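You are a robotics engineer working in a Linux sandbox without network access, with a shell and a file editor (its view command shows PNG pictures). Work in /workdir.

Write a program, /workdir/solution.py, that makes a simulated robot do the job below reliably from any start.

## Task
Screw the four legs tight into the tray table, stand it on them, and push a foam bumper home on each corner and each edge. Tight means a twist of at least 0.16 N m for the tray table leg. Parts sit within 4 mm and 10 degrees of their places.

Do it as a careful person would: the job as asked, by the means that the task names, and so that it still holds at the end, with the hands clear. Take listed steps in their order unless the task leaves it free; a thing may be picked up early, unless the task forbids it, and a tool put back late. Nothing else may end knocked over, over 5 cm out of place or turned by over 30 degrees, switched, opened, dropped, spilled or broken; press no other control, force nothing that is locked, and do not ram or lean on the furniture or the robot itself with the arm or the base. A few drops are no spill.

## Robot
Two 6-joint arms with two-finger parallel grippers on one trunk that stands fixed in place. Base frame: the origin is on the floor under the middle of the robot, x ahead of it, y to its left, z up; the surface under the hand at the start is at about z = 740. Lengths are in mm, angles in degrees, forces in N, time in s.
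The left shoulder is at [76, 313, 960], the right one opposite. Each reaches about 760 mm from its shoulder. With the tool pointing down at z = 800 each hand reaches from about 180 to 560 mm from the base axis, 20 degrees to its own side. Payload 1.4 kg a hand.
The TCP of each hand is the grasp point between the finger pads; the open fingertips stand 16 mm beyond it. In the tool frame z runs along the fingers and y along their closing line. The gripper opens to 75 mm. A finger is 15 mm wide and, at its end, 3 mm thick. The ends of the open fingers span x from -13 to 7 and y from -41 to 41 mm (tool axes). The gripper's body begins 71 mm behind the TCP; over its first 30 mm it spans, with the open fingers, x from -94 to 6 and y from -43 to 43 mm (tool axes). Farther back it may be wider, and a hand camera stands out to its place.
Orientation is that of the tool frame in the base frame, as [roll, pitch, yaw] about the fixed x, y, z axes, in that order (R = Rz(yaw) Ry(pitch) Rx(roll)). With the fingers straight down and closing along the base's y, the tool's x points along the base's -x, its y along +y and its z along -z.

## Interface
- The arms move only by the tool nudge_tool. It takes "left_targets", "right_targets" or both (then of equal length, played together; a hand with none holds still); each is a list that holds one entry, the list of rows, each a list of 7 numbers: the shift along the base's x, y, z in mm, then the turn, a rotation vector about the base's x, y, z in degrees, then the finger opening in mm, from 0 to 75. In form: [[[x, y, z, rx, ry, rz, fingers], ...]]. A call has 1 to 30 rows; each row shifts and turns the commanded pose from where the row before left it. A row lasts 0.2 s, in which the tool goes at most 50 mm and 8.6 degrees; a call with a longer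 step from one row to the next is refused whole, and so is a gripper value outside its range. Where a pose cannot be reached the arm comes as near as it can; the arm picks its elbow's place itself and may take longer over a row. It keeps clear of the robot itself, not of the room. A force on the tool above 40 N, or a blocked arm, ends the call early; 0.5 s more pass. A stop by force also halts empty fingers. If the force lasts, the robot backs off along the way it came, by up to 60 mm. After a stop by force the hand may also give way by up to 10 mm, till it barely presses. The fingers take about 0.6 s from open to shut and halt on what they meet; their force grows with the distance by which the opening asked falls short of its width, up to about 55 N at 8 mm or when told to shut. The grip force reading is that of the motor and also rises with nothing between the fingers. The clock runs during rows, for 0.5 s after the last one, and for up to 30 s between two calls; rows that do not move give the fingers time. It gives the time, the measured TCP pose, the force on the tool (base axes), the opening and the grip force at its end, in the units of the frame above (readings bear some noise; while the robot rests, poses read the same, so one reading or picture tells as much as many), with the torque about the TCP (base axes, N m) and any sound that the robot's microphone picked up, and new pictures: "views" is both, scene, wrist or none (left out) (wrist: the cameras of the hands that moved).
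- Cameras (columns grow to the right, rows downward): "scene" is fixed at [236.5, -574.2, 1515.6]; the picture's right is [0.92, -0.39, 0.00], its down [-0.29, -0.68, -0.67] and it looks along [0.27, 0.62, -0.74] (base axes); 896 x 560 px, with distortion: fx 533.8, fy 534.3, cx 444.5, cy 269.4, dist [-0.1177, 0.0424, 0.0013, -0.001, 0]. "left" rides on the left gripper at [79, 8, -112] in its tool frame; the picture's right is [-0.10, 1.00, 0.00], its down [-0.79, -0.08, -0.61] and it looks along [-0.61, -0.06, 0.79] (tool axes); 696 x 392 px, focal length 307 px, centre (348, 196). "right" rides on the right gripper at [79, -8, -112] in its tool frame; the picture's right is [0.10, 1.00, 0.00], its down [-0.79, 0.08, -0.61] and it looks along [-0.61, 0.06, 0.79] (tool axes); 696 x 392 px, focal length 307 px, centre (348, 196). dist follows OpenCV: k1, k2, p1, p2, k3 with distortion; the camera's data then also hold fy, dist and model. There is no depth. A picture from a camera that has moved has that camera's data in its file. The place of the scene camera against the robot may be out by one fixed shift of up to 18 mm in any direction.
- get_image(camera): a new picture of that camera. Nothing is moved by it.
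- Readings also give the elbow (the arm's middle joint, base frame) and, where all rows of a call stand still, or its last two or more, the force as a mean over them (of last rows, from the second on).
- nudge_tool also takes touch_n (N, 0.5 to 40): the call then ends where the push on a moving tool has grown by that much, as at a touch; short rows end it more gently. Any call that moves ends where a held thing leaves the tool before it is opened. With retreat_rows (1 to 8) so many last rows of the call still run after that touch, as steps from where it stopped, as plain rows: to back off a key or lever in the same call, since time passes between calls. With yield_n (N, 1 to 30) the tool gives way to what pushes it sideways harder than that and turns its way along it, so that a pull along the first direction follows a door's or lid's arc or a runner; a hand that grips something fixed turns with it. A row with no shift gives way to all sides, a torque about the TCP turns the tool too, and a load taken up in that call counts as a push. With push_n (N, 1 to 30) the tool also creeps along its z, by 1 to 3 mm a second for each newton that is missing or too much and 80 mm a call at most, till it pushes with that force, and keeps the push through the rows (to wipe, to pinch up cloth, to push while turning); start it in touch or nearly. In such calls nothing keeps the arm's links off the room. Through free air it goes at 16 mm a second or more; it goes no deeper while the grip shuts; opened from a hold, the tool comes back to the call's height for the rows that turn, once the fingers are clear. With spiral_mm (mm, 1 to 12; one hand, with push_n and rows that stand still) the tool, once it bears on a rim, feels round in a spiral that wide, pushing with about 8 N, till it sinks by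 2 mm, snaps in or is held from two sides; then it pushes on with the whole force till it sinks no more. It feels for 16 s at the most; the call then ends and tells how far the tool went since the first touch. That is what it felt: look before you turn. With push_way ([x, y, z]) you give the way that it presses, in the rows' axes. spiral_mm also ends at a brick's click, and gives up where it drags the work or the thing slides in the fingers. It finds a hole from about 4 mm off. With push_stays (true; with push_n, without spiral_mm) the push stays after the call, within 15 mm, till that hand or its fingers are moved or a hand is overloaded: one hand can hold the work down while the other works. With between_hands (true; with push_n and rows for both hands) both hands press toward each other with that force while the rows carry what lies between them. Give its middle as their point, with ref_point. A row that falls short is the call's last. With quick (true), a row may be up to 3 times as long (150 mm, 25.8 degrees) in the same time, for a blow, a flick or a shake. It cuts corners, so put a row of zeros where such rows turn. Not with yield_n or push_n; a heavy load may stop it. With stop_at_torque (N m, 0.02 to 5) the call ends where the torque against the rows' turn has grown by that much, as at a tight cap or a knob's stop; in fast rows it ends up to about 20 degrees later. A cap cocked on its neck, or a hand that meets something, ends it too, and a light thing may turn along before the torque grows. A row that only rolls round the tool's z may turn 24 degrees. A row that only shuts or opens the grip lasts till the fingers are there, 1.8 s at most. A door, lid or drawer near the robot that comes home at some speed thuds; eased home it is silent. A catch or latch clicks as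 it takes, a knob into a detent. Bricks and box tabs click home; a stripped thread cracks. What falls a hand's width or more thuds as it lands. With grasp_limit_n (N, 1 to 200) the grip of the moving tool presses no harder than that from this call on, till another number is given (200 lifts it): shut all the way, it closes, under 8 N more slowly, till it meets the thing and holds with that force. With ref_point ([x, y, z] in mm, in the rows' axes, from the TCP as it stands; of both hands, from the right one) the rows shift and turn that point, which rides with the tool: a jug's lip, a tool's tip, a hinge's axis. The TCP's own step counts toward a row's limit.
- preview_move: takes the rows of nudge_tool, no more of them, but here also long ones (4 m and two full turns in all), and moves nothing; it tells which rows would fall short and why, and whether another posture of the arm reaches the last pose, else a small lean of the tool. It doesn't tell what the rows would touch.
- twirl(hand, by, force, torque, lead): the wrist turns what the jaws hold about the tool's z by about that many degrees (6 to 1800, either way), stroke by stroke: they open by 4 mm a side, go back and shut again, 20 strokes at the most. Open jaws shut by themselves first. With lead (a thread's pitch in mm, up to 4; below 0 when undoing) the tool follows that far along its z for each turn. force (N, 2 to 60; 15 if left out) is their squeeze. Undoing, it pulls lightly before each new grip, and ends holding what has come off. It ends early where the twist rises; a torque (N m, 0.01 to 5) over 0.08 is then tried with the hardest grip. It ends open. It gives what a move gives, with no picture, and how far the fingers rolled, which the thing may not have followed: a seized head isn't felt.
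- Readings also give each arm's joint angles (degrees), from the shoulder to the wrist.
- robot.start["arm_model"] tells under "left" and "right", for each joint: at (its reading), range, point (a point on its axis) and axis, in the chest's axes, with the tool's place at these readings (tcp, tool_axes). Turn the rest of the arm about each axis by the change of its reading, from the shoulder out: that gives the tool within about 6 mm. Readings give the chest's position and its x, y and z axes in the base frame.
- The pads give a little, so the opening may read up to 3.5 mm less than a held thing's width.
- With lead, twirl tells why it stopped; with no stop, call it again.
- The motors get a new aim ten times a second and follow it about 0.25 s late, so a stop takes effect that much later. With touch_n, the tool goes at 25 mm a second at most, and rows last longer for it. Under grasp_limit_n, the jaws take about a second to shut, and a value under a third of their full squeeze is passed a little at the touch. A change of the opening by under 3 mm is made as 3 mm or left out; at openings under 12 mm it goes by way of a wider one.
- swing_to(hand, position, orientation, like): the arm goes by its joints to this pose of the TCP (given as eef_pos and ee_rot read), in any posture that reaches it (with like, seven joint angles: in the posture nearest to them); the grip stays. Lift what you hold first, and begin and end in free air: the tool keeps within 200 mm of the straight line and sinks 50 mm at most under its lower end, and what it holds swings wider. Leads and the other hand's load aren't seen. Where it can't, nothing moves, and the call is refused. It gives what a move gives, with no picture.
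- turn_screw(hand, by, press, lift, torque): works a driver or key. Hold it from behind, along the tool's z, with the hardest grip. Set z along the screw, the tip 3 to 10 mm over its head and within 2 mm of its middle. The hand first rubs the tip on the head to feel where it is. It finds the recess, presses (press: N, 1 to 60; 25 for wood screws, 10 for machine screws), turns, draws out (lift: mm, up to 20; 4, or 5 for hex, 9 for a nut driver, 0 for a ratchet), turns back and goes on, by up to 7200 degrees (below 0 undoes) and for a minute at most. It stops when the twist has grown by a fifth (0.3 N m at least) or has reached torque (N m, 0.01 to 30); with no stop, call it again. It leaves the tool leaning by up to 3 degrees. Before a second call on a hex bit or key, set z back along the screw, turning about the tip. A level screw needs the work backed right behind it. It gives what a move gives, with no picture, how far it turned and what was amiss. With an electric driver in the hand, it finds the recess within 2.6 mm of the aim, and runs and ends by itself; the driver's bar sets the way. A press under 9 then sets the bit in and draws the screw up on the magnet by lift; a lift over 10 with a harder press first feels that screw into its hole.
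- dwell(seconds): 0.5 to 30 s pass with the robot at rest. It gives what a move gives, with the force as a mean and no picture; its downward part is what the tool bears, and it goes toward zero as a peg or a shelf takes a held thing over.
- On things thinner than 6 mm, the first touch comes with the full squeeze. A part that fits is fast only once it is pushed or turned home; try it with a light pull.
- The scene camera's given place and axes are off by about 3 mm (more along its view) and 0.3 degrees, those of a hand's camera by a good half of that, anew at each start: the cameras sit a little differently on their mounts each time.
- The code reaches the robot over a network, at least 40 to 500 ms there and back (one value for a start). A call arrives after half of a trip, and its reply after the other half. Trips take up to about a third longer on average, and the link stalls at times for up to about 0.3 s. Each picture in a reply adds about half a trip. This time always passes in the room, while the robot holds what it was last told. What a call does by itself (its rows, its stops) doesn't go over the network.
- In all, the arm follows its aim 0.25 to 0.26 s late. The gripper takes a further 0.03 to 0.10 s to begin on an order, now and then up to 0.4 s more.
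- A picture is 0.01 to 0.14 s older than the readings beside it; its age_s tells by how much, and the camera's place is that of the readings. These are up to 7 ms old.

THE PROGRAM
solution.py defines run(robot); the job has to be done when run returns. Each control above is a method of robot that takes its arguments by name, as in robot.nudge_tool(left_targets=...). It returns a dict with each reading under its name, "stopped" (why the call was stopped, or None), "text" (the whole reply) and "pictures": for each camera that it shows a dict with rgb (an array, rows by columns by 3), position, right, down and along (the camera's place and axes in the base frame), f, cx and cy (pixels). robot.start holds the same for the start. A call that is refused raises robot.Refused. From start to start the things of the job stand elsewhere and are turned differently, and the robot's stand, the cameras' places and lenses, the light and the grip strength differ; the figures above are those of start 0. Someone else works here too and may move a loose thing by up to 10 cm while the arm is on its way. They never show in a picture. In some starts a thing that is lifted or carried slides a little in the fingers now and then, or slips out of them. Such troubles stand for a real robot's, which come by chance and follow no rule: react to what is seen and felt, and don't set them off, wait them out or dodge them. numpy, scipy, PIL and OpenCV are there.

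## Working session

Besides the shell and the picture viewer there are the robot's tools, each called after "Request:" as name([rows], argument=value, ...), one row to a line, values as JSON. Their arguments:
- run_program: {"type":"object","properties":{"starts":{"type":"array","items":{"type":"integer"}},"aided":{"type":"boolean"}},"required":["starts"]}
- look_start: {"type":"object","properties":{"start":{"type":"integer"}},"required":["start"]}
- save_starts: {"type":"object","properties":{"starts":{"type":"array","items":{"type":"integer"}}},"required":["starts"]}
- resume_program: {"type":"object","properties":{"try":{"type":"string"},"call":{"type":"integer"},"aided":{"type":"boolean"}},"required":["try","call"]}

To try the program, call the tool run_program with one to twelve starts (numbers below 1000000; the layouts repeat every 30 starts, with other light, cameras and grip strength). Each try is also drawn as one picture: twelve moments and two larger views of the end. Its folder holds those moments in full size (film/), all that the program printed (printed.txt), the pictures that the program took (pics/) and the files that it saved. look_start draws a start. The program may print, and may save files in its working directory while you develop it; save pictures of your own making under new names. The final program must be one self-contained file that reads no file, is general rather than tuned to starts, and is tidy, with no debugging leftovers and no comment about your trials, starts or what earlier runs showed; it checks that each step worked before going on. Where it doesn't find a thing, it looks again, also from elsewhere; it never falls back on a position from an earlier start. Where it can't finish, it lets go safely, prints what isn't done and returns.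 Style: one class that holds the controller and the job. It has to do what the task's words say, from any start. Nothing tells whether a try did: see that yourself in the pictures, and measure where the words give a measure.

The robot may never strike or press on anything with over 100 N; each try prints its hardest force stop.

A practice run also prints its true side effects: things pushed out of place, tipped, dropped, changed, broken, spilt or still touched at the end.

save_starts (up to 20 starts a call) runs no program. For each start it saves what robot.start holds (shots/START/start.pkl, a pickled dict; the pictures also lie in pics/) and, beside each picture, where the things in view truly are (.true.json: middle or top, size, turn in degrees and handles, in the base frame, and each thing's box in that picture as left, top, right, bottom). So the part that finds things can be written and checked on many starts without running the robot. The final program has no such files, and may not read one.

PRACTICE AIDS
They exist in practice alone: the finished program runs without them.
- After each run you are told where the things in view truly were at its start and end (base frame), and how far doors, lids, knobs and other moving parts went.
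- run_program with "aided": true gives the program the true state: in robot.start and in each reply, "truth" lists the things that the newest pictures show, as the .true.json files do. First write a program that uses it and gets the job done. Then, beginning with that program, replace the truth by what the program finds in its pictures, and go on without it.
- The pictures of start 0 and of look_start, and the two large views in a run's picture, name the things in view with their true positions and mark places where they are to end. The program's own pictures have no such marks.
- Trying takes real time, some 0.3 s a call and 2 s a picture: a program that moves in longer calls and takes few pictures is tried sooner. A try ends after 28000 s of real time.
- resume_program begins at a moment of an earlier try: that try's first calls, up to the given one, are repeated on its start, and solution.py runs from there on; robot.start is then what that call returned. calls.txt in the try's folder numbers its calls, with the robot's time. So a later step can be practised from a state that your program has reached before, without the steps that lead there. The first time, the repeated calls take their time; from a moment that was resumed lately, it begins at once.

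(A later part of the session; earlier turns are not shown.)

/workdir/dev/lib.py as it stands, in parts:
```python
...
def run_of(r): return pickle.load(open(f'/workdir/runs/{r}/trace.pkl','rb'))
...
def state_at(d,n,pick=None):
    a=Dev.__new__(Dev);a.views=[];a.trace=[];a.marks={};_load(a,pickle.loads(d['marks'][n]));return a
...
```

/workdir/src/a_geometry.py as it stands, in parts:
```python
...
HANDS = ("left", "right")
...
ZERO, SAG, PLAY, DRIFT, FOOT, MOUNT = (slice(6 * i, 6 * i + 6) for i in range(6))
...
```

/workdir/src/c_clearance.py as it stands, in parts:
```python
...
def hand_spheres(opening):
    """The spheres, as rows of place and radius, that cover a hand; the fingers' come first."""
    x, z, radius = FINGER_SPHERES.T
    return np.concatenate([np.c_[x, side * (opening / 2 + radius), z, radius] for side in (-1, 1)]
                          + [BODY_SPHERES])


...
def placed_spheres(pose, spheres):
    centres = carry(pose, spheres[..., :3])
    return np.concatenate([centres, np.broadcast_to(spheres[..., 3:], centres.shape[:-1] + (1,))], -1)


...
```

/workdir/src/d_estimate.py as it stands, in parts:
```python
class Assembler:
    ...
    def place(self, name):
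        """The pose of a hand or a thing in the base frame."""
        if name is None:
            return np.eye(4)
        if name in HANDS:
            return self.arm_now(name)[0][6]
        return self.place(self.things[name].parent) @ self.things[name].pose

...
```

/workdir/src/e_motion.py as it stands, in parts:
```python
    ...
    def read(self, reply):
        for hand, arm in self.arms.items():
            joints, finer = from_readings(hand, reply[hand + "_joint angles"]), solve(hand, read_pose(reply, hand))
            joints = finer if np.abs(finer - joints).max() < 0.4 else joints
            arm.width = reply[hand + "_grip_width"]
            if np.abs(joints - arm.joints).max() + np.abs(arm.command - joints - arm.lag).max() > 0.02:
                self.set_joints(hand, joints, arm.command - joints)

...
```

```bash
cd /workdir; cat src/b_pictures.py; cat dev/lib.py dev/ov.py dev/lagfit.py dev/simx.py
```

```text
# ------------------------------------------------------------------------------------- pictures

# What the right camera sees of its own gripper, shut and open; the left one sees the mirror image.
GRIPPER_OUTLINES = (
    ([[347, 154], [352, 154], [352, 180], [350, 300], [472, 305], [480, 320], [492, 348],
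      [480, 392], [275, 392], [258, 320], [272, 266], [334, 187]],
     [[263, 147], [270, 149], [270, 176], [252, 293], [335, 299], [341, 310], [340, 338],
      [330, 392], [160, 388], [102, 310], [143, 251], [237, 179]]),
    ([[347, 154], [348, 180], [348, 340], [400, 381], [435, 298], [427, 273], [365, 189], [352, 154]],
     [[427, 161], [422, 180], [423, 340], [496, 383], [566, 305], [548, 280], [458, 198], [432, 161]]),
    ([[182, 329], [484, 344], [499, 392], [165, 392], [167, 367]],) * 2)


# For the colour that is expected (rows) and the colour that is seen (columns): whether an outline
# can be told between them, and how much it speaks for a thing being there.
BORDERS = np.array([[0, 0, 0, 0, 0, 0, 0],
                    [1, 0, 0, 0, 0, 0, 0],
                    [1, 1, 0, 1, 1, 1, 0],
                    [1, 1, 1, 0, 1, 1, 0],
                    [1, 1, 1, 1, 0, 1, 0],
                    [1, 1, 1, 1, 1, 0, 0]], bool)
WORTH = np.array([[0, 0, 0, 0, 0, 0, 0],
                  [-1.5, 1, 0.3, 0.3, 0.3, 0, 0],
                  [-1.5, -1.5, 1, -1.5, -0.3, -0.3, 0],
                  [-1.5, -1.5, 0, 1, 0.3, 0, 0],
                  [-1.5, -1.5, -0.3, -0.6, 1, -0.2, 0],
                  [-1.5, -1.5, -0.3, -1.5, -0.2, 1, 0]])


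def chroma(rgb):
    """The logarithms of red and of blue over green, and the brightness."""
    smooth = cv2.GaussianBlur(rgb.astype(np.float32), (0, 0), 1.0) + 4
    return np.log(smooth[..., ::2] / smooth[..., 1:2]), smooth[..., 1]


def board_colour(rgb):
    """The chroma and brightness of the work board: the bluest of the large areas in view."""
    tint, green = chroma(rgb)
    counts = np.histogram2d(*tint[green > 30].T, bins=120, range=((-0.6, 0.6),) * 2)[0]
    counts = ndimage.gaussian_filter(counts, 1.2)
    tops = (counts == ndimage.maximum_filter(counts, 5)) & (counts > 0.05 * counts.max())
    peaks = np.argwhere(tops) * 0.01 - 0.595
    peak = peaks[np.argmax(2 * peaks[:, 1] - peaks[:, 0])]
    return peak, np.median(green[length(tint - peak) < 0.04])


def classify(rgb, reference):
    tint, green = chroma(rgb)
    red, blue = np.moveaxis(tint - reference[0], -1, 0)
    colours = np.full(red.shape, PLAIN, np.uint8)
    colours[(green < 0.9 * reference[1]) & (blue > -0.2)] = DARK
    colours[(blue - red > -0.1) & (red < 0.05) & (red > -0.12)] = BLUE
    colours[(red < -0.15) & (blue < -0.08)] = FOAM
    wooden = (red - blue > 0.62) & (red > 0.18)
    colours[wooden] = WOOD
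    colours[wooden & (red > 0.357) & (red > 0.15 - 0.33 * blue)] = LEG_WOOD
    return colours


def gripper_mask(hand, width, size):
    mask = np.zeros(size, np.uint8)
    for shut, wide in GRIPPER_OUTLINES:
        outline = np.array(shut) + np.subtract(wide, shut) * width / 75
        if hand == "left":
            outline[:, 0] = size[1] - 1 - outline[:, 0]
        cv2.fillPoly(mask, [outline.round().astype(np.int32)], 1)
    return cv2.dilate(mask, np.ones((13, 13), np.uint8)) > 0


def project(view, camera, points):
    local = carry(inverse(camera), points)
    return view.focal * local[..., :2] / np.maximum(local[..., 2:], 1) + view.centre


def rays(view, camera, pixels):
    return np.c_[(pixels - view.centre) / view.focal, np.ones(len(pixels))] @ camera[:3, :3].T


def sample(image, pixels, smooth=True, border=0):
    """The image's values at any array of pixel positions."""
    flat = np.clip(pixels, -9, 9999).reshape(-1, 2).astype(np.float32)
    padded = np.concatenate([flat, np.zeros((-len(flat) % 1024 + 1024, 2), np.float32)])
    values = cv2.remap(image, padded.reshape(-1, 1024, 2), None,
                       cv2.INTER_LINEAR if smooth else cv2.INTER_NEAREST, borderValue=border)
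    return values.reshape(len(padded), -1)[:len(flat)].reshape(pixels.shape[:-1] + image.shape[2:])


def colours_at(view, pixels):
    return sample(view.colours, pixels, smooth=False, border=HIDDEN)


def find_edges(view, pixels, normals, colours, beyond, reach):
    """How far along each normal its colour really ends, and whether such an end was found."""
    span = int(reach.max()) + 4
    steps = np.arange(-span, span + 1.0)
    seen = colours_at(view, pixels[:, None] + normals[:, None] * steps[:, None])
    any_wood = np.isin(colours, (WOOD, LEG_WOOD)) & ~np.isin(beyond, (WOOD, LEG_WOOD))
    seen = np.where(any_wood[:, None] & np.isin(seen, (WOOD, LEG_WOOD)), colours[:, None], seen)
    inside = (seen == colours[:, None]).astype(float)
    outside = BORDERS[colours[:, None], seen]
    end = len(steps) - 4
    score = sum(inside[:, 4 - k:end - k] + outside[:, 4 + k:end + k] for k in (1, 2, 3)) / 6
    away = np.abs(steps[4:-4]) / reach[:, None]
    score[away > 1] = 0
    best = np.argmax(score - 0.15 * away, 1)
    found = score[np.arange(len(best)), best] > 0.8
    distance = steps[4:-4][best]
    for _ in range(2):
        across = distance[:, None] + np.arange(-3, 3.1, 0.5)
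        shades = sample(view.shades, pixels[:, None] + normals[:, None] * across[..., None])
        beyond = shades[:, -2:].mean(1, keepdims=True)
        contrast = shades[:, :2].mean(1, keepdims=True) - beyond
        share = ((shades - beyond) * contrast).sum(2) / ((contrast ** 2).sum(2) + 1e-6)
        distance = distance + np.clip(share, 0, 1)[:, 2:-2].sum(1) / 2 - 2.25
    return distance + EDGE_BIAS[colours], found


def entry_depth(piece, origin, directions):
    """How far along each ray it enters a convex piece; infinite where it misses."""
    depth = np.full(len(directions), np.inf)
    near = length(np.cross(unit(directions), piece.middle - origin)) < piece.radius
    if near.any():
        slope = directions[near] @ piece.planes[:, :3].T + 1e-12
        meets = -(piece.planes[:, :3] @ origin + piece.planes[:, 3]) / slope
        enter = np.where(slope < 0, meets, 0).max(1)
        depth[near] = np.where(enter < np.where(slope > 0, meets, np.inf).min(1), enter, np.inf)
    return depth


def silhouette(view, camera, shape, pose):
    """The points of a thing's outline: local place, image normal, colour, length in pixels."""
    samples, eye = shape.samples, inverse(pose) @ camera
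    sight = eye[:3, 3] - samples[:, 0]
    facing = np.einsum("nkj,nj->nk", samples[:, 2:4], sight) > 0
    keep = (facing[:, 0] != facing[:, 1]) & (sight @ eye[:3, 2] < -25)
    points, along, outward = samples[keep, 0], samples[keep, 1], samples[keep, 4]
    colours = shape.colours[keep]
    pixels = project(view, eye, points)
    tangent = (project(view, eye, points + 0.01 * along) - pixels) * 100
    normals = unit(tangent[:, ::-1] * [1, -1])
    normals *= np.sign(((project(view, eye, points + 0.01 * outward) - pixels) * normals).sum(1))[:, None]
    keep = ((colours_at(view, pixels + 3 * normals) != HIDDEN)
            & (colours_at(view, pixels - 3 * normals) != HIDDEN))
    return points[keep], normals[keep], colours[keep], np.minimum(length(tangent[keep]), 8)


def agreement(normals, spans, matched):
    """An outline's length in pixels, its matched share, and that share in the worst direction."""
    angle = np.arange(8) * np.pi / 8
    weights = spans[:, None] * (normals @ [np.cos(angle), np.sin(angle)]) ** 2
    return SimpleNamespace(pixels=spans.sum(), share=spans @ matched / spans.sum(),
                           worst=((matched @ weights + 6) / (weights.sum(0) + 6)).min())


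def seeds(views, kind, height):
    """Spots over the desk where the views show a kind's main colour."""
    if kind.spacing > 24:
        spots = np.stack(grid(np.arange(280, 1000, 20), np.arange(-300, 400, 20)), -1)
        return np.c_[spots, np.full(len(spots), height)]
    cells = [np.zeros((0, 2))]
    for view in views:
        solid_colour = ndimage.binary_erosion(view.colours == kind.colours[0], iterations=2)
        pixels = np.argwhere(solid_colour[::3, ::3])[:, ::-1] * 3.0
        directions, origin = rays(view, view.camera, pixels), view.camera[:3, 3]
        directions = directions[directions[:, 2] < -0.1]
        spots = (origin + directions * (height - origin[2]) / directions[:, 2:])[:, :2]
        cells.append(np.round(spots[(np.abs(spots - [560, 50]) < [440, 720]).all(1)] / kind.spacing))
    spots = np.unique(np.concatenate(cells), axis=0) * kind.spacing
    return np.c_[spots, np.full(len(spots), height)]


def match(views, kind, poses, strictness=1.0, every=1):
    """For each pose, how much the views speak for a thing of this kind there, and how much shows."""
    points, expected = carry(poses, kind.probes[:len(kind.probes) // every]), kind.probe_colours
    table = np.where(WORTH < 0, WORTH * strictness, WORTH).astype(np.float32)
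    worth = count = 0
    for view in views:
        local = carry(inverse(view.camera), points.reshape(-1, 3)).reshape(points.shape).astype(np.float32)
        pixels = view.focal * local[..., :2] / np.maximum(local[..., 2:], 1) + view.centre.astype(np.float32)
        seen = colours_at(view, pixels)
        seen[(sample(view.depths, pixels / 4 - 0.375, smooth=False) < local[..., 2] - 8)
             | (local[..., 2] < 20)] = HIDDEN
        worth = worth + table[expected[:seen.shape[-1]], seen].mean(-1)
        count = count + (seen != HIDDEN).mean(-1)
    return worth, count


def distinct(poses, scores, count, apart, is_round):
    """The indices of the best poses, with those left out that lie near a better one."""
    marks = np.concatenate([poses[:, :3, 3], 40 * poses[:, :3, 2 if is_round else 1]], -1)
    chosen, scores = [], scores.copy()
    while len(chosen) < count and np.isfinite(scores.max()):
        chosen.append(np.argmax(scores))
        scores[np.abs(marks - marks[chosen[-1]]).max(1) < apart] = -np.inf
    return chosen


def best_matches(views, kind, starts, spread, random):
    """Refines the most promising of the starting poses; gives a few of them with their scores."""
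    def merit(poses, strictness, every=1):
        worth, shown = match(views, kind, poses, strictness, every)
        return worth / (shown + (1.5 if kind.spacing < 20 else 20))

    poses, is_round = starts, kind is SHAPES["leg"]
    scores = np.concatenate([merit(part, 0.4, 2) for part in np.array_split(starts, len(starts) // 3000 + 1)])
    for share, keep, count, strictness in ((1, 60, 30, 0.5), (1, 30, 50, 0.8), (0.7, 16, 70, 1),
                                           (0.5, 8, 90, 1), (0.3, 6, 90, 1), (0.15, 4, 90, 1)):
        tries = np.repeat(poses[distinct(poses, scores, keep, 1.5 * kind.spacing, is_round), None], count, 1)
        steps = random.normal(size=tries.shape[:2] + (6,)) * spread * share
        steps[:, 0] = 0
        turns = Rotation.from_rotvec(steps[..., 3:].reshape(-1, 3), degrees=True).as_matrix()
        tries[..., :3, :3] = turns.reshape(-1, count, 3, 3) @ tries[..., :3, :3]
        tries[..., :3, 3] += steps[..., :3]
        scores = merit(tries, strictness)
        poses, scores = tries[np.arange(len(tries)), scores.argmax(1)], scores.max(1)
    chosen = distinct(poses, scores, 3, kind.spacing, is_round)
    poses = poses[[i for i in chosen if scores[i] > 0.7 * scores.max()]]
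    worth, shown = match(views, kind, poses)
    return poses, worth / (shown + 0.4)


def slot_contrast(views, pose, half):
    """How much darker the middle of an edge bumper's slot side is than its lips."""
    contrasts = []
    for view in views:
        x = np.linspace(-0.85, 0.85, 15) * half
        points = carry(pose, block(x, [FOAM_LIP - 2], (-11, 0, 11))).reshape(-1, 3, 3)
        pixels, sight = project(view, view.camera, points), view.camera[:3, 3] - points[:, 1]
        hidden = sample(view.depths, (pixels - 1.5) / 4, smooth=False) < (
            (points - view.camera[:3, 3]) @ view.camera[:3, 2] - 12)
        seen = ((unit(sight) @ pose[:3, 1] > 0.45) & ~hidden[:, 1]
                & (colours_at(view, pixels) == FOAM)[:, 1:].any(1) & (colours_at(view, pixels) != HIDDEN).all(1))
        light = np.log(sample(view.light, pixels[seen]) + 4)
        contrasts += list(light[:, ::2].mean(1) - light[:, 1])
    return np.median(contrasts) if len(contrasts) > 5 else 0.25


def slot_turned_right(views, pose, half):
    """An edge bumper's outline hardly tells where its slot is, but the shadow in the slot does."""
    middle = shift(0, (FOAM_LIP - FOAM_BACK) / 2, 0)
    poses = pose @ middle @ spin(0, [0, 180, 90, 270]) @ inverse(middle)
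    return max(poses, key=lambda turned: slot_contrast(views, turned, half) - 0.1 * abs(turned[2, 1]))


import sys,pickle,json,time,glob,os
os.chdir('/tmp')
src=''.join(open(f).read() for f in sorted(glob.glob('/workdir/src/[a-y]_*.py')))+open('/workdir/dev/harness.py').read()
exec(src)
os.chdir('/workdir')
def L(*a): 
    if VERB: print(*a)
VERB=False
def run_of(r): return pickle.load(open(f'/workdir/runs/{r}/trace.pkl','rb'))
def with_pics(r,d):
    files=sorted(glob.glob(f'/workdir/runs/{r}/pics/*_*.png'))
    byhand={h:[f for f in files if f.endswith(h+'.png') and not os.path.basename(f).startswith('000')] for h in HANDS+('scene',)}
    for c in d['calls']:
        for h,p in c['pictures'].items():
            if byhand[h]: p['file']=byhand[h].pop(0)
    return d
def rgb_of(p): return cv2.imread(p['file'])[...,::-1].copy()
class Replay:
    class Refused(Exception): pass
    def __init__(s,r):
        s.d=with_pics(r,run_of(r));s.start=s.d['start'];s.i=0
    def __getattr__(s,name):
        def call(**k):
            c=dict(s.d['calls'][s.i]);s.i+=1
            assert c['call'][0]==name
            c['pictures']={h:dict(p,rgb=rgb_of(p)) for h,p in c['pictures'].items()}
            return c
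        return call
def state_at(d,n,pick=None):
    a=Dev.__new__(Dev);a.views=[];a.trace=[];a.marks={};_load(a,pickle.loads(d['marks'][n]));return a
def all_truth(d,upto=10**9):
    T={}
    for c in [d['start']]+[c for c in d['calls'] if c['n']<=upto]:
        for t in c.get('truth') or []: T[t['name'],tuple(np.round(np.array(t['centre'])/8))]=t
    return list(T.values())
def compare(a,T):
    B=[t for t in T if 'board' in t['name']][0];b=a.place('board');Bt=shift(*B['centre'][:2],746)@spin(2,wrapped(B['yaw']+90,180));out=[]
    for n in PARTS+['leaflet']:
        if n not in a.things or a.things[n].lost: out.append(f'{_short(n)}:MISSING');continue
        k=a.things[n].kind;M=Bt@inverse(b)@a.place(n);c=_centre(k,M)
        if k=='leaflet': c=M[:3,3]+[0,0,133]
        TT=[t for t in T if t['name']==_NAMES.get(k,'tray table leaflet')]
        if not TT: continue
        t=min(TT,key=lambda t:length(c-t['centre']));e=c-t['centre']
        if k=='leg':
            tilt=np.degrees(np.arccos(M[2,2]));ang=wrapped(heading(M[:3,2])-t['yaw']+90) if 10<t['tilt']<170 else 0
            out.append(f"{_short(n)}:{e[0]:.0f},{e[1]:.0f},{e[2]:.0f}/{tilt-t['tilt']:.0f}")
        elif k in('long bumper','short bumper'):
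            if length(e)>2.5 or M[1,1]<.99: out.append(f"{_short(n)}:{e.round(0)} slot {M[:3,1].round(1)}")
        elif length(e)>(2.5 if k!='leaflet' else 12): out.append(f"{_short(n)}:{e.round(0)}")
    return ' '.join(out)+f" board {(b[:2,3]-Bt[:2,3]).round(0)}"
def overlay(a,view,rgb,sc=2):
    im=cv2.resize(np.clip(rgb[...,::-1]*1.2,0,255).astype(np.uint8),None,fx=sc,fy=sc,interpolation=cv2.INTER_CUBIC)
    cam=a.camera(view.hand)
    for name,(P,n,col,sp,by) in a.outlines(view,[k for k,t in a.things.items() if not t.lost]).items():
        px=project(view,cam,carry(a.place(name),P));d,f=find_edges(view,px,n,col,by,np.full(len(P),2.6))
        for u,ok in zip(px,f&(np.abs(d)<1.6)): cv2.circle(im,(int((u[0]+.5)*sc),int((u[1]+.5)*sc)),1,(0,255,0) if ok else (0,0,255),-1)
    return im
"""ov.py RUN n1 n2 ... [s=scale] [c=x0,y0,x1,y1] [k=columns]"""
exec(open('/workdir/dev/lib.py').read())
r=sys.argv[1];d=with_pics(r,run_of(r));opt=dict(x.split('=') for x in sys.argv[2:] if '=' in x);ims=[];sc=int(opt.get('s',1))
for n in [int(x) for x in sys.argv[2:] if '=' not in x]:
    for m,h,st in d['trace']:
        if m!=n: continue
        st=pickle.loads(st);st['cov']=None;a=Dev.__new__(Dev);_load(a,st);p=[c for c in d['calls'] if c['n']==n][0]['pictures'][h];p['rgb']=rgb_of(p)
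        im=overlay(a,a.view_of(h,p),p['rgb'],sc) if 'raw' not in opt else cv2.resize(p['rgb'][...,::-1],None,fx=sc,fy=sc,interpolation=cv2.INTER_CUBIC)
        if 'c' in opt: x0,y0,x1,y1=[int(v)*sc for v in opt['c'].split(',')];im=im[y0:y1,x0:x1].copy()
        cv2.putText(im,f'{n}{h[0]}',(5,20),0,.7,(255,255,255),2);ims.append(im)
k=int(opt.get('k',2));ims+=[0*ims[0]]*(-len(ims)%k)
cv2.imwrite('pics/o.png',np.vstack([np.hstack(ims[i:i+k]) for i in range(0,len(ims),k)]))
exec(open('/workdir/dev/lib.py').read())
np.set_printoptions(precision=2)
def data(runs):
    out={h:[] for h in HANDS}
    for r in runs:
        d=run_of(r)
        for m,h,st in d['trace']:
            st=pickle.loads(st);arm=st['arms'][h]
            if np.abs(arm['load']).max()>0 or (arm['held'] and (arm['held']=='tray' or st['things'][arm['held']]['seat'] is not None)) or np.abs(arm['aim']-arm['joints']).max()>5: continue
            out[h].append(np.r_[arm['lag'],arm['way'],own_weight(chain(h,arm['joints'])),arm['aim']-arm['joints'],arm['joints']])
    return {h:np.array(v) for h,v in out.items()}
if __name__=='__main__':
  D=data(sys.argv[1:])
  for h in HANDS:
    X=D[h];print(h,len(X))
    for j in range(6):
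        lag,way,w,miss=X[:,j],X[:,6+j],X[:,12+j],X[:,18+j]
        o=[]
        for A in (np.c_[0*w+1,way],np.c_[0*w+1,way,w],np.c_[0*w+1,way,w,way*np.abs(w)]):
            c=np.linalg.lstsq(A,lag,rcond=None)[0];o.append(f'{c} {np.std(lag-A@c):.2f}')
        print('  ',j,'miss',round(np.sqrt((miss**2).mean()),2),'w',w.min().round(1),w.max().round(1),*o,sep=' | ')
def _tw(s,hand): return 0.4*(s.things[s.arms[hand].held].turned>1440)
Sim.twist_felt=_tw
```

```bash
cd /workdir; cat runs/035_start22/log.txt | cut -c1-330 | head -70; nproc; free -g
```

```text
[247 0] MARK step
[247 0]   fitting 0 [ 506.7 -170.9] None
[247 0]   fitting 1 [502.5 159.1] corner bumper 1 left 3.7 at [37.6  4.  23.8] [-0.1  0.  -1. ] q [-20.3  35.5  71.8  59.4  -1.7 -20.1] hold [394.9  36.1 906. ] [40.  26.8 90.9 32.1 -4.2 39.3]
[247 0] MARK fit_bumper 
[247 0] MARK pick_up left corner bumper 1 20
[249 816]   look left innov 0.4 0.07 try:147/0.54/0.33
[251 820]   settle left 0.14 calls 1
[252 822]   grip left 0 -> 24.8 12.0
[257 841] before left p [487.2 180.3 902.7] q [-19.3  42.4  61.9  65.3  -9.1 -18.2] lag [-0.4 -0.3 -2.4  0.7 -0.8 -0.5] F [2.4, -0.7, 0.1] [-0.04, 0.03, -0.03] w 28.4
[258 842]   grip left 0 -> 29.2 34.0
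[259 844]   look left innov 1.2 0.3 co1:217/0.99/0.98 co1(array([ 0.3,  0.2, -0.6]), 137.0, 84)
[259 844]    off [-18.3 -28.2  -2.6  -8.   -0.9   1.7] 29.2 ([512.0, 166.0, 881.0], 137.0, 84) ([391.0, -13.0, 876.0], -90.0, 180) tip 5.174739067491734
[259 844] MARK entry
[260 850] entered left p [489.4 173.1 907.1] q [-18.   37.4  69.   57.9  -2.8 -16.9] lag [-1.2  1.3 -0.6  4.8  5.6  0.2] F [5.0, 2.8, 4.2] [0.11, 0.01, 0.18] w 29.2
[261 851]   look left innov 1.2 0.29 co1:259/0.94/0.93 co1(array([ 0.2, -0.6, -0.2]), 136.0, 87)
[261 851]    off [-23.7 -19.    3.1  -1.6   2.6   1.4] 29.2 ([517.0, 158.0, 887.0], 136.0, 87) ([391.0, -13.0, 876.0], -90.0, 180) tip 5.518223246693616
[262 854] before left p [490.6 183.9 913.7] q [-18.6  40.9  62.1  64.8  -8.4 -16.4] lag [-0.6  3.1 -3.8  2.  -0.8  0.6] F [-3.8, 1.4, -1.1] [-0.03, 0.01, 0.06] w 29.2
[263 855]   grip left 0 -> 29.2 33.6
[264 856]   look left innov 0.3 0.09 co1:260/0.96/0.95 co1(array([-0.1,  0.3, -1.4]), 135.0, 84)
[264 856]    off [-24.1 -30.1   8.8  -7.6   0.3   0.8] 29.2 ([517.0, 169.0, 893.0], 135.0, 84) ([391.0, -13.0, 876.0], -90.0, 180) tip 4.941717415365924
[264 856] MARK entry
[265 862] entered left p [486.6 174.  907.4] q [-17.8  36.7  70.2  57.5  -1.8 -16.3] lag [-1.2  1.2 -0.2  4.1  5.3  0.3] F [6.8, 1.5, 5.3] [0.12, 0.06, 0.21] w 29.2
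[266 863]   look left innov 0.5 0.13 co1:249/0.92/0.89 co1(array([ 0.3,  0.5, -0.9]), 135.0, 89)
[266 863]    off [-19.9 -18.5   2.1  -0.9   1.6   0.9] 29.2 ([513.0, 157.0, 887.0], 135.0, 89) ([391.0, -14.0, 876.0], -90.0, 180) tip 5.607478180582461
[266 863] MARK push_home left corner bumper 1 1
[267 867] STOPPED stopped in row 14 (left hand): the arm was blocked (hand on something outside); the commanded pose is now the measured one
[269 869] FAILED push_home a move was stopped: stopped in row 14 (left hand): the arm was blocked (hand on something outside); the commanded pose is now the measured one
[269 869] FAILED fit_bumper a move was stopped: stopped in row 14 (left hand): the arm was blocked (hand on something outside); the commanded pose is now the measured one
[269 869] Traceback (most recent call last):
  File "solution.py", line 2350, in run
    try: main(a)
         ~~~~^^^
  File "solution.py", line 2363, in main
    a.mark('step');a.next_bumper_step()
                   ~~~~~~~~~~~~~~~~~~^^
  File "solution.py", line 2243, in next_bumper_step
    return self.fit_bumper(plan)
           ~~~~~~~~~~~~~~~^^^^^^
  File "solution.py", line 2334, in method
    try: return getattr(Assembler, name)(s, *a, **k)
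                ~~~~~~~~~~~~~~~~~~~~~~~~^^^^^^^^^^^^
  File "solution.py", line 2200, in fit_bumper
    return self.push_home(hand, name, index, plan.hold)
           ~~~~~~~~~~~~~~^^^^^^^^^^^^^^^^^^^^^^^^^^^^^^
  File "solution.py", line 2334, in method
    try: return getattr(Assembler, name)(s, *a, **k)
                ~~~~~~~~~~~~~~~~~~~~~~~~^^^^^^^^^^^^
  File "solution.py", line 2212, in push_home
    self.exert({hand: (np.array([now, now] + [home] * 4), np.outer(shares, push), np.outer(shares, moment)),
    ~~~~~~~~~~^^^^^^^^^^^^^^^^^^^^^^^^^^^^^^^^^^^^^^^^^^^^^^^^^^^^^^^^^^^^^^^^^^^^^^^^^^^^^^^^^^^^^^^^^^^^^^
                other: (np.array([self.place(other)] * 6), bearing)},
                ^^^^^^^^^^^^^^^^^^^^^^^^^^^^^^^^^^^^^^^^^^^^^^^^^^^^^
               0.7, at_once=True, least=np.array([1, 7, 3, 4, 5, 1]))
               ^^^^^^^^^^^^^^^^^^^^^^^^^^^^^^^^^^^^^^^^^^^^^^^^^^^^^^
  File "solution.py", line 1271, in exert
    self.drive(paths, pace, hold, loads, **options)
    ~~~~~~~~~~^^^^^^^^^^^^^^^^^^^^^^^^^^^^^^^^^^^^^
  File "solution.py", line 1225, in drive
    raise RuntimeError(f"a move was stopped: {stopped}")
RuntimeError: a move was stopped: stopped in row 14 (left hand): the arm was blocked (hand on something outside); the commanded pose is now the measured one

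[269 869] MARK end
2
               total        used        free      shared  buff/cache   available
Mem:               3           0           3           0           0           3
Swap:              0           0           0
```

```bash
cd /workdir; ls runs; for r in $(ls runs); do if [ -f runs/$r/trace.pkl ]; then echo -n "$r "; fi; done; echo; python3 dev/lagfit.py 010_start22 011_start22 017_start22 2>&1 | tail -16
```

```text
002_start1
004_start0
005_start16
005_start22
006_start16
006_start22
007_start0
007_start1
007_start12
007_start14
007_start16
007_start17
007_start19
007_start22
007_start25
007_start5
007_start8
007_start9
008_start22
009_start22
010_start22
011_start22
012_start22
013_start22
014_start22
015_start22
016_start22
017_start22
018_start22
019_start22
020_start22
021_start22
022_start22
023_start22
024_start22
025_start22
026_start22
027_start22
028_start22
029_start22
030_start22
031_start22
032_start22
033_start22
034_start22
035_start22
007_start0 007_start1 007_start12 007_start14 007_start16 007_start17 007_start19 007_start22 007_start25 007_start5 007_start8 007_start9 008_start22 009_start22 010_start22 011_start22 012_start22 013_start22 014_start22 015_start22 016_start22 017_start22 018_start22 019_start22 020_start22 021_start22 022_start22 023_start22 024_start22 025_start22 026_start22 027_start22 028_start22 029_start22 030_start22 031_start22 032_start22 033_start22 034_start22 035_start22 
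left 20
   | 0 | miss | 0.24 | w | 0.0 | 0.0 | [0.06 0.31] 0.19 | [0.06 0.31 0.  ] 0.19 | [0.06 0.31 0.   0.  ] 0.19
   | 1 | miss | 0.63 | w | 5.3 | 11.0 | [0.22 1.39] 0.61 | [ 1.12  1.46 -0.11] 0.57 | [ 1.03  1.05 -0.11  0.05] 0.56
   | 2 | miss | 0.56 | w | 3.8 | 5.4 | [-0.19  1.08] 0.76 | [-0.62  1.07  0.09] 0.76 | [-0.72  0.28  0.11  0.16] 0.75
   | 3 | miss | 0.79 | w | 0.0 | 1.3 | [-0.42  0.79] 0.88 | [-0.31  0.75 -0.55] 0.87 | [-0.26  0.79 -0.88 -0.34] 0.87
   | 4 | miss | 0.34 | w | -0.1 | 0.4 | [-0.09  0.56] 0.24 | [-0.09  0.55 -0.37] 0.24 | [-0.1   0.58 -0.76 -0.7 ] 0.24
   | 5 | miss | 0.35 | w | -0.0 | 0.0 | [0.24 0.37] 0.28 | [ 0.24  0.37 -2.73] 0.28 | [ 0.24  0.36 -2.89  1.25] 0.28
right 0
Traceback (most recent call last):
  File "/workdir/dev/lagfit.py", line 17, in <module>
    lag,way,w,miss=X[:,j],X[:,6+j],X[:,12+j],X[:,18+j]
                   ~^^^^^
IndexError: too many indices for array: array is 1-dimensional, but 2 were indexed
```

```bash
cd /workdir; cat > dev/x.py <<'E'
exec(open('/workdir/dev/lib.py').read())
np.set_printoptions(precision=2)
for r in ['0%d_start22'%i for i in range(26,36)]:
    d=run_of(r)
    for n in sorted(d['marks']):
        a=state_at(d,n)
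        for h in HANDS:
            if a.arms[h].held=='tray':
                T=a.place('tray');P=a.place(h);tips=placed_spheres(P,hand_spheres(0)[:2])
                print(r,n,h,'tip-top',round((tips[:,2]-tips[:,3]).min()-T[2,3]-6,2),'top',round(T[2,3]+6,2),P[:3,2],a.arms[h].errors[MOUNT][:3],np.sqrt(np.diag(a.cov)[a.arms[h].block][MOUNT][:3]))
a=state_at(d,max(d['marks']))
for h in HANDS: print(h,a.arms[h].errors.reshape(6,6),np.sqrt(np.diag(a.cov)[a.arms[h].block]).reshape(6,6),a.arms[h].bias,a.arms[h].friction,sep='\n')
E
python3 dev/x.py; grep -h -E "tip|grip|entered|off " runs/03[0-4]_start22/log.txt | cut -c1-260 | head -60
```

```text
035_start22 259 right tip-top -0.43 top 891.37 [ 0.31  0.37 -0.88] [-1.43 -0.42  2.93] [0.38 0.21 0.26]
035_start22 264 right tip-top -0.42 top 891.37 [ 0.31  0.37 -0.88] [-1.43 -0.42  2.94] [0.38 0.21 0.26]
035_start22 266 right tip-top -0.44 top 891.37 [ 0.31  0.37 -0.88] [-1.43 -0.42  2.93] [0.38 0.21 0.26]
035_start22 269 right tip-top -1.17 top 891.37 [ 0.31  0.36 -0.88] [-1.43 -0.42  2.93] [0.38 0.21 0.26]
left
[[ 0.09 -0.95  0.21  5.48 -0.24 -0.69]
 [ 0.    0.07  0.12  0.68  0.93  0.01]
 [-0.16 -0.06  0.03  0.04 -0.09 -0.05]
 [ 0.01  0.01  0.02  0.12 -0.21 -0.03]
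 [21.37  5.49 -4.2   0.5  -0.19  0.1 ]
 [ 1.86 -1.74  2.93 -0.1   0.05  0.09]]
[[0.56 0.09 0.17 0.05 0.03 0.12]
 [0.01 0.01 0.03 0.05 0.12 0.3 ]
 [0.01 0.01 0.02 0.02 0.02 0.03]
 [0.05 0.06 0.05 0.09 0.09 0.11]
 [1.39 1.9  0.36 0.03 0.06 0.58]
 [0.23 0.15 0.16 0.02 0.07 0.09]]
[-0.25  1.15 -1.7   0.51 -0.29  0.02]
[0.3  1.22 0.74 0.65 0.54 0.45]
right
[[-0.15  0.2   0.4   1.42 -1.87 -2.94]
 [ 0.    0.06 -0.06  0.56  0.85 -0.03]
 [-0.18 -0.04 -0.04 -0.03 -0.03 -0.07]
 [ 0.01 -0.   -0.01  0.02  0.   -0.02]
 [ 7.45  4.04 -4.25 -0.14 -1.19  0.31]
 [-1.43 -0.42  2.93  0.16  0.12  0.26]]
[[0.57 0.1  0.28 0.11 0.04 0.19]
 [0.01 0.01 0.05 0.08 0.15 0.3 ]
 [0.02 0.02 0.02 0.03 0.03 0.05]
 [0.05 0.06 0.06 0.13 0.13 0.18]
 [2.23 1.92 0.57 0.05 0.08 0.58]
 [0.38 0.21 0.26 0.03 0.11 0.14]]
[ 0.09 -0.56  0.41 -0.59  0.36 -0.14]
[0.36 1.08 0.73 0.72 0.47 0.33]
[256 830]   grip left 28.8 -> 29.2 1.9
[255 829]   grip left 26 -> 26.6 4.3
[255 830]   grip left 0 -> 26.6 16.2
[267 861]   grip left 0 -> 25.9 11.1
[251 821]   grip left 0 -> 0.0 28.9
```

```bash
cd /workdir; cat dev/m_b1.py dev/m_b2.py | cut -c1-220; cat runs/032_start22/log.txt | cut -c1-250 | grep -v look | head -50
```

```text
def tr(a,p):
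    return a.truth_near(p,'bumper'),a.truth_near(p,'top')
def main(a):
    name='corner bumper 1'
    name=min(CORNERS,key=lambda n:length(a.place(n)[:2,3]-[330,240]))
    idx=int(np.argmin([length(a.seat_pose(name,i)[:2,3]-[270,160]) for i in range(4)]))
    a.inspect('tray');a.inspect('tray',unlike=a.camera(a.views[-1].hand)[:3,3] if a.views else None)
    L(a.errs(['tray']))
    G,C=a.bumper_grasps(name);L(len(G))
    p=a.plan_move(name,['left'],G,C,48,a.seat_pose(name,idx)[None],np.zeros(1))
    L(p.grasp)
    a.pick_up('left',name,shift(0,0,-14)@p.grasp,48,30,10)
    T=shift(0,0,22.5)@a.seat_pose(name,idx,-30)
    a.travel('left',a.joints_for('left',a.holding('left',shift(0,0,60)@T)),hold=2);a.show('above','left')
    for h in (40,25,12): a.glide('left',a.holding('left',shift(0,0,h)@T),.5);a.show(f'above {h}','left')
    a.check_hold('left')
    a.glide('left',a.holding('left',shift(0,0,-1.5)@T),.3);a.show('down','left')
    a.attach(name,None);a.loosen(name,(1,1,2,2,2,1));a.stands_upright(name)
    a.arms['left'].held=None
    a.glide('left',a.place(name)@p.grasp,.3,fingers=(38,None));L(a.settle('left',a.place(name)@p.grasp,(3,3,1,3,3,3)))
    a.clasp('left',name,30,20);a.attach(name,'left');a.loosen(name,(.7,2,.7,2,1,2),a.place('left'))
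    a.glide('left',shift(0,0,8)@a.place('left'),.3)
    a.show('picked','left');a.check_hold('left');L(a.errs([name]))
    G0=inverse(a.upright(name))@inverse(a.things[name].pose);sw=abs(G0[0,1])>.7
    ARM=FLIPPED['corner bumper']@spin(1,180) if sw else np.eye(4)
    def way(along,out,up,tilt):
        seat=a.place('tray')@SEATS['corner bumper'][idx]
        sgn=-1 if sw else 1
        M=shift(sgn*along,-out,up)@shift(0,19,6)@spin(0,-np.asarray(tilt,float))@shift(0,-19,-6)
        return a.holding('left',seat@ARM@M@inverse(ARM)@a.upright(name))
    inw=(a.place('tray')@SEATS['corner bumper'][idx]@ARM)[:3,1];alo=(a.place('tray')@SEATS['corner bumper'][idx]@ARM)[:3,0]*(-1 if sw else 1)
    L('sw',sw,inw,alo)
    a.glide('left',np.concatenate([straight(a.place('left'),way(-24,26,24,9),4),way(-24,26,np.array([14,4]),9)]),.4)
    a.check_hold('left');L(a.off_seat(name,idx),tr(a,a.place(name)[:3,3]))
    a.show('popped','left');pass
    # holder
    top=a.place('tray')[:3,3]+6*Z
    yaw,lean,roll=grid(np.arange(0,91,15),np.arange(0,41,10),np.arange(-90,91,30))
    P=shift(*top+[0,-30,0])@pointing_down(yaw,lean)@spin(2,roll)@shift(0,0,-16)
    a.arms['right'].opening=0
    c=a.feasible('right',P[:,None]@WITHDRAWING,lean/20,0,['tray'])
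    c+=200/np.clip(between(a.spheres_at('right',a.joints_for('right',P),0),a.spheres_now('left')),1,100)
    Ph=P[np.argmin(c)];L('holder',c.min(),a.joints_for('right',Ph))
    a.travel('right',a.joints_for('right',shift(0,0,25)@Ph),hold=2);a.glide('right',Ph,.3)
    a.exert({'right':(Ph[None],-20*Z)},.6,2);a.show('hold','right')
    a.mark('held')
    a.check_hold('left');L(a.off_seat(name,idx),tr(a,a.place(name)[:3,3]))
    a.mark('before');L('in hand',(inverse(a.things[name].pose))[:3,3])
    for (al,out,up,tilt),(fa,fi,fz) in (((-24,17,4,9),(0,2,0)),((-24,17,0,9),(0,2,-4)),((-24,13,0,5),(0,3,-2)),((-24,6,0,0),(0,3,0)),((-24,0,0,0),(0,3,0)),((-12,0,0,0),(3,1,0)),((0,0,0,0),(4,2,0)),((0,0,0,0),(6,6,0)),((0
        a.exert({'left':(way(al,out,up,tilt)[None],fa*alo+fi*inw+fz*Z)},.25,2)
        a.show(f'{al} {out} {up} {tilt} {fa} {fi} {fz}','left');L('   ',a.off_seat(name,idx),tr(a,a.place(name)[:3,3]));a.mark('step')
    a.relax('left')
    a.check_hold('left');L(a.off_seat(name,idx),tr(a,a.place(name)[:3,3]))
def tr(a,p):
    T=[t for t in a.reply.get('truth') or [] if 'bumper' in t['name']];t=min(T,key=lambda t:length(p-t['centre'])) if T else {}
    return [t.get(k) for k in ('centre','yaw','tilt','foot_top_z')],a.truth_near(p,'top')
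def main(a):
    name=a.arms['left'].held
    idx=int(np.argmin([length(a.seat_pose(name,i)[:2,3]-[270,160]) for i in range(4)]))
    seat=a.place('tray')@SEATS['corner bumper'][idx];alo,inw=seat[:3,0],seat[:3,1]
    for (al,out,up),(fa,fi,fz) in (((-16,16,0),(3,3,-3)),((-14,14,0),(5,5,-3)),((-14,14,0),(7,7,-3)),((-14,14,0),(9,9,-3)),((-14,14,0),(11,11,-3))):
        P=a.holding('left',seat@shift(al,-out,up)@a.upright(name));F=fa*alo+fi*inw+fz*Z
        M=np.cross((seat@shift(al+19,19-out,0))[:3,3]-P[:3,3],F)/1000
        try: a.exert({'left':(P[None],F,M)},.3,3)
        except RuntimeError as e: L(e)
        a.show(f'{al} {out} {up} {fa} {fi} {fz}','left');L('   ',a.off_seat(name,idx),tr(a,a.place(name)[:3,3]));a.mark('step')
        if fa in (3,7): a.check_hold('left');L('   ',a.off_seat(name,idx))
    a.relax('left')
    a.check_hold('left');L(a.off_seat(name,idx),tr(a,a.place(name)[:3,3]))
[251 819] {'try': (array([-0.2, -1.2,  1. ]), -90.0, 180)}
[251 819] 132
[251 819]   plan corner bumper 1 left 2.7 slant 15 at [40.6  4.  23.6] to [272.3 157.  884.8] [0. 0. 1.]
[251 819] [[-1.   0.  -0.3 40.6]
 [ 0.   1.   0.   4. ]
 [ 0.3  0.  -1.  23.6]
 [ 0.   0.   0.   1. ]]
[251 819] MARK pick_up left corner bumper 1 48 30 10
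[255 830]   grip left 0 -> 26.6 16.2
[259 846] above left p [292.9  90.2 973.9] q [-54.4  24.9  77.7  83.4  -6.9  35.1] lag [-0.2 -0.3 -0.7 -0.4 -1.  -0.3] F [1.3, -1.1, 0.8] [0.0, 0.03, -0.01] w 21.6
[260 848] above 40 left p [295.7  89.7 955.7] q [-54.1  24.9  82.   78.4  -7.6  35.3] lag [ 0.4  1.9 -0.5 -0.3 -1.1  0.9] F [-1.0, 0.7, 1.2] [0.02, 0.01, 0.05] w 21.6
[261 850] above 25 left p [296.7  91.3 940.1] q [-53.8  25.3  85.1  75.1  -7.6  35.9] lag [ 0.7  2.1 -0.6 -0.3 -1.2  0.7] F [-0.9, -0.7, 1.5] [-0.02, 0.02, 0.02] w 21.6
[262 852] above 12 left p [298.4  92.6 927.1] q [-53.5  25.8  87.4  72.3  -7.8  35.6] lag [ 0.7  2.2 -0.7 -0.2 -1.1 -0.4] F [-0.3, 0.7, 1.6] [0.0, 0.02, -0.01] w 21.6
[264 855] down left p [296.7  92.  912.6] q [-53.5  26.5  89.7  69.9  -7.2  35.6] lag [ 0.8  2.1 -0.7 -0.3  0.2  1. ] F [-0.8, 0.8, -0.4] [0.01, -0.01, 0.01] w 21.6
[266 859]   settle left 0.6 calls 1
[266 859] 0.6046540493532575
[267 861]   grip left 0 -> 25.9 11.1
[268 863] picked left p [296.6  96.  937.5] q [-53.9  25.2  85.9  75.3  -8.3  34.9] lag [-0.2 -0.6 -2.3  1.   0.2 -0.3] F [-0.8, -0.6, -1.3] [-0.02, -0.04, -0.03] w 18.7
[269 864] {'co1': (array([ 6.1, -0.1,  0.6]), -133.0, 91)}
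[269 864] sw False [ 1.  0. -0.] [ 0. -1.  0.]
[271 869] [-22.8 -34.6   7.   -5.6   1.3  -0.4] (([253.0, 160.0, 890.0], -135.0, 88), ([391.0, -13.0, 876.0], -90.0, 180))
[271 869] popped left p [246.2 138.7 915.3] q [-52.8  16.3 104.1  70.4  -0.4  39.1] lag [ 0.1  1.6 -0.5 -0.4 -0.  -0.2] F [0.6, 0.7, 0.8] [0.02, 0.03, 0.0] w 27.7
[271 869] holder 3.512376330547137 [34.4 37.3 70.8 64.8 -7.2  7.9]
[274 878] hold right p [389.7 -38.9 906.2] q [34.3 37.6 71.3 64.3 -6.7  7.5] lag [-0.4  7.2  3.9 -2.1  3.5 -0.9] F [0.8, 1.4, 21.7] [-0.1, 0.11, 0.01] w 0.0
[274 878] MARK held
[275 879] [-23.2 -35.2   6.5  -5.2   1.5  -0.4] (([253.0, 160.0, 890.0], -135.0, 88), ([391.0, -13.0, 876.0], -90.0, 180))
[275 879] MARK before
[275 879] in hand [41.   6.  25.4]
[276 881] -24 17 4 9 0 2 0 left p [265.2 140.3 917.4] q [-47.9  19.5  99.3  73.2   2.   45. ] lag [ 1.1  1.7 -2.1 -1.2 -1.5  1.1] F [-3.9, 0.7, -1.1] [0.0, 0.04, 0.01] w 27.7
[276 881]     [-23.5 -17.3   8.4  -9.1  -0.2  -0.5] (([270.0, 159.0, 891.0], -135.0, 86), ([391.0, -13.0, 876.0], -90.0, 180))
[276 881] MARK step
[277 883] -24 17 0 9 0 2 -4 left p [266.5 139.4 910.6] q [-48.   20.  100.3  71.4   1.7  44.7] lag [ 0.4  2.2 -0.3 -3.7 -1.9  0.2] F [-1.9, -1.3, 5.8] [-0.04, 0.01, -0.05] w 27.7
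[277 883]     [-22.7 -15.8   1.4  -8.7  -0.2  -0.4] (([271.0, 159.0, 885.0], -135.0, 87), ([391.0, -13.0, 876.0], -90.0, 180))
[277 883] MARK step
[278 886] -24 13 0 5 0 3 -2 left p [265.4 140.  910.9] q [-48.8  18.  102.   69.6   0.4  43.1] lag [ 0.1 -0.7 -0.4 -4.4 -4.3  0. ] F [-0.6, -2.1, 2.4] [0.0, 0.18, -0.04] w 27.7
[278 886]     [-23.  -16.3   1.2  -6.4  -0.6   0. ] (([271.0, 159.0, 884.0], -134.0, 89), ([391.0, -13.0, 876.0], -90.0, 180))
[278 886] MARK step
[279 888] -24 6 0 0 0 3 0 left p [263.7 140.6 910.2] q [-50.2  15.8 104.6  66.9  -2.1  40.6] lag [ 0.4 -0.8 -1.  -4.2 -5.7  0.5] F [-1.7, -2.3, -0.9] [-0.03, 0.19, -0.05] w 27.7
[279 888]     [-23.6 -16.6   0.   -2.7  -0.4   0.4] (([271.0, 159.0, 884.0], -134.0, 91), ([391.0, -13.0, 876.0], -90.0, 180))
[279 888] MARK step
[280 889] -24 0 0 0 0 3 0 left p [264.4 141.7 909.8] q [-49.9  16.6 104.1  67.5  -2.1  41.3] lag [ 1.8  1.8 -3.2 -3.4 -5.9  1.9] F [-8.4, 0.6, -0.9] [-0.02, 0.14, -0.07] w 27.7
[280 889]     [-25.  -15.9  -0.   -3.3  -0.    0. ] (([271.0, 160.0, 884.0], -135.0, 91), ([391.0, -13.0, 876.0], -90.0, 180))
[280 889] MARK step
[281 892] -12 0 0 0 3 1 0 left p [265.5 135.2 909.9] q [-50.9  18.9 101.4  68.9  -1.8  39.5] lag [-0.4  1.4 -3.4 -5.6 -1.1  0.5] F [-3.9, 5.1, -2.5] [0.03, 0.11, 0.03] w 27.7
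[281 892]     [-18.8 -15.8   1.   -3.6   1.1   1.2] (([271.0, 155.0, 885.0], -133.0, 89), ([391.0, -14.0, 876.0], -90.0, 180))
[281 892] MARK step
[282 894] 0 0 0 0 4 2 0 left p [266.4 134.  910.6] q [-51.5  21.1  99.2  70.7  -2.7  38.4] lag [-1.1  1.2 -4.2 -8.7 -0.2  0.7] F [-4.8, 10.9, -2.6] [0.01, 0.06, 0.03] w 27.7
[282 894]     [-18.5 -15.3   3.5  -3.8   3.5   1.6] (([271.0, 155.0, 885.0], -133.0, 88), ([391.0, -14.0, 876.0], -90.0, 180))
[282 894] MARK step
[283 896] 0 0 0 0 6 6 0 left p [267.7 136.  911.5] q [-51.3  20.9  99.   70.7  -3.5  38.7] lag [ -0.9  -1.5  -5.  -15.9  -2.8   2.8] F [-7.1, 9.7, -4.3] [0.16, 0.26, 0.12] w 27.7
```

```bash
cd /workdir; python3 dev/ov.py 035_start22 259 261 264 266 s=3 c=200,40,500,260 raw=1
```

```text
(no output)
```

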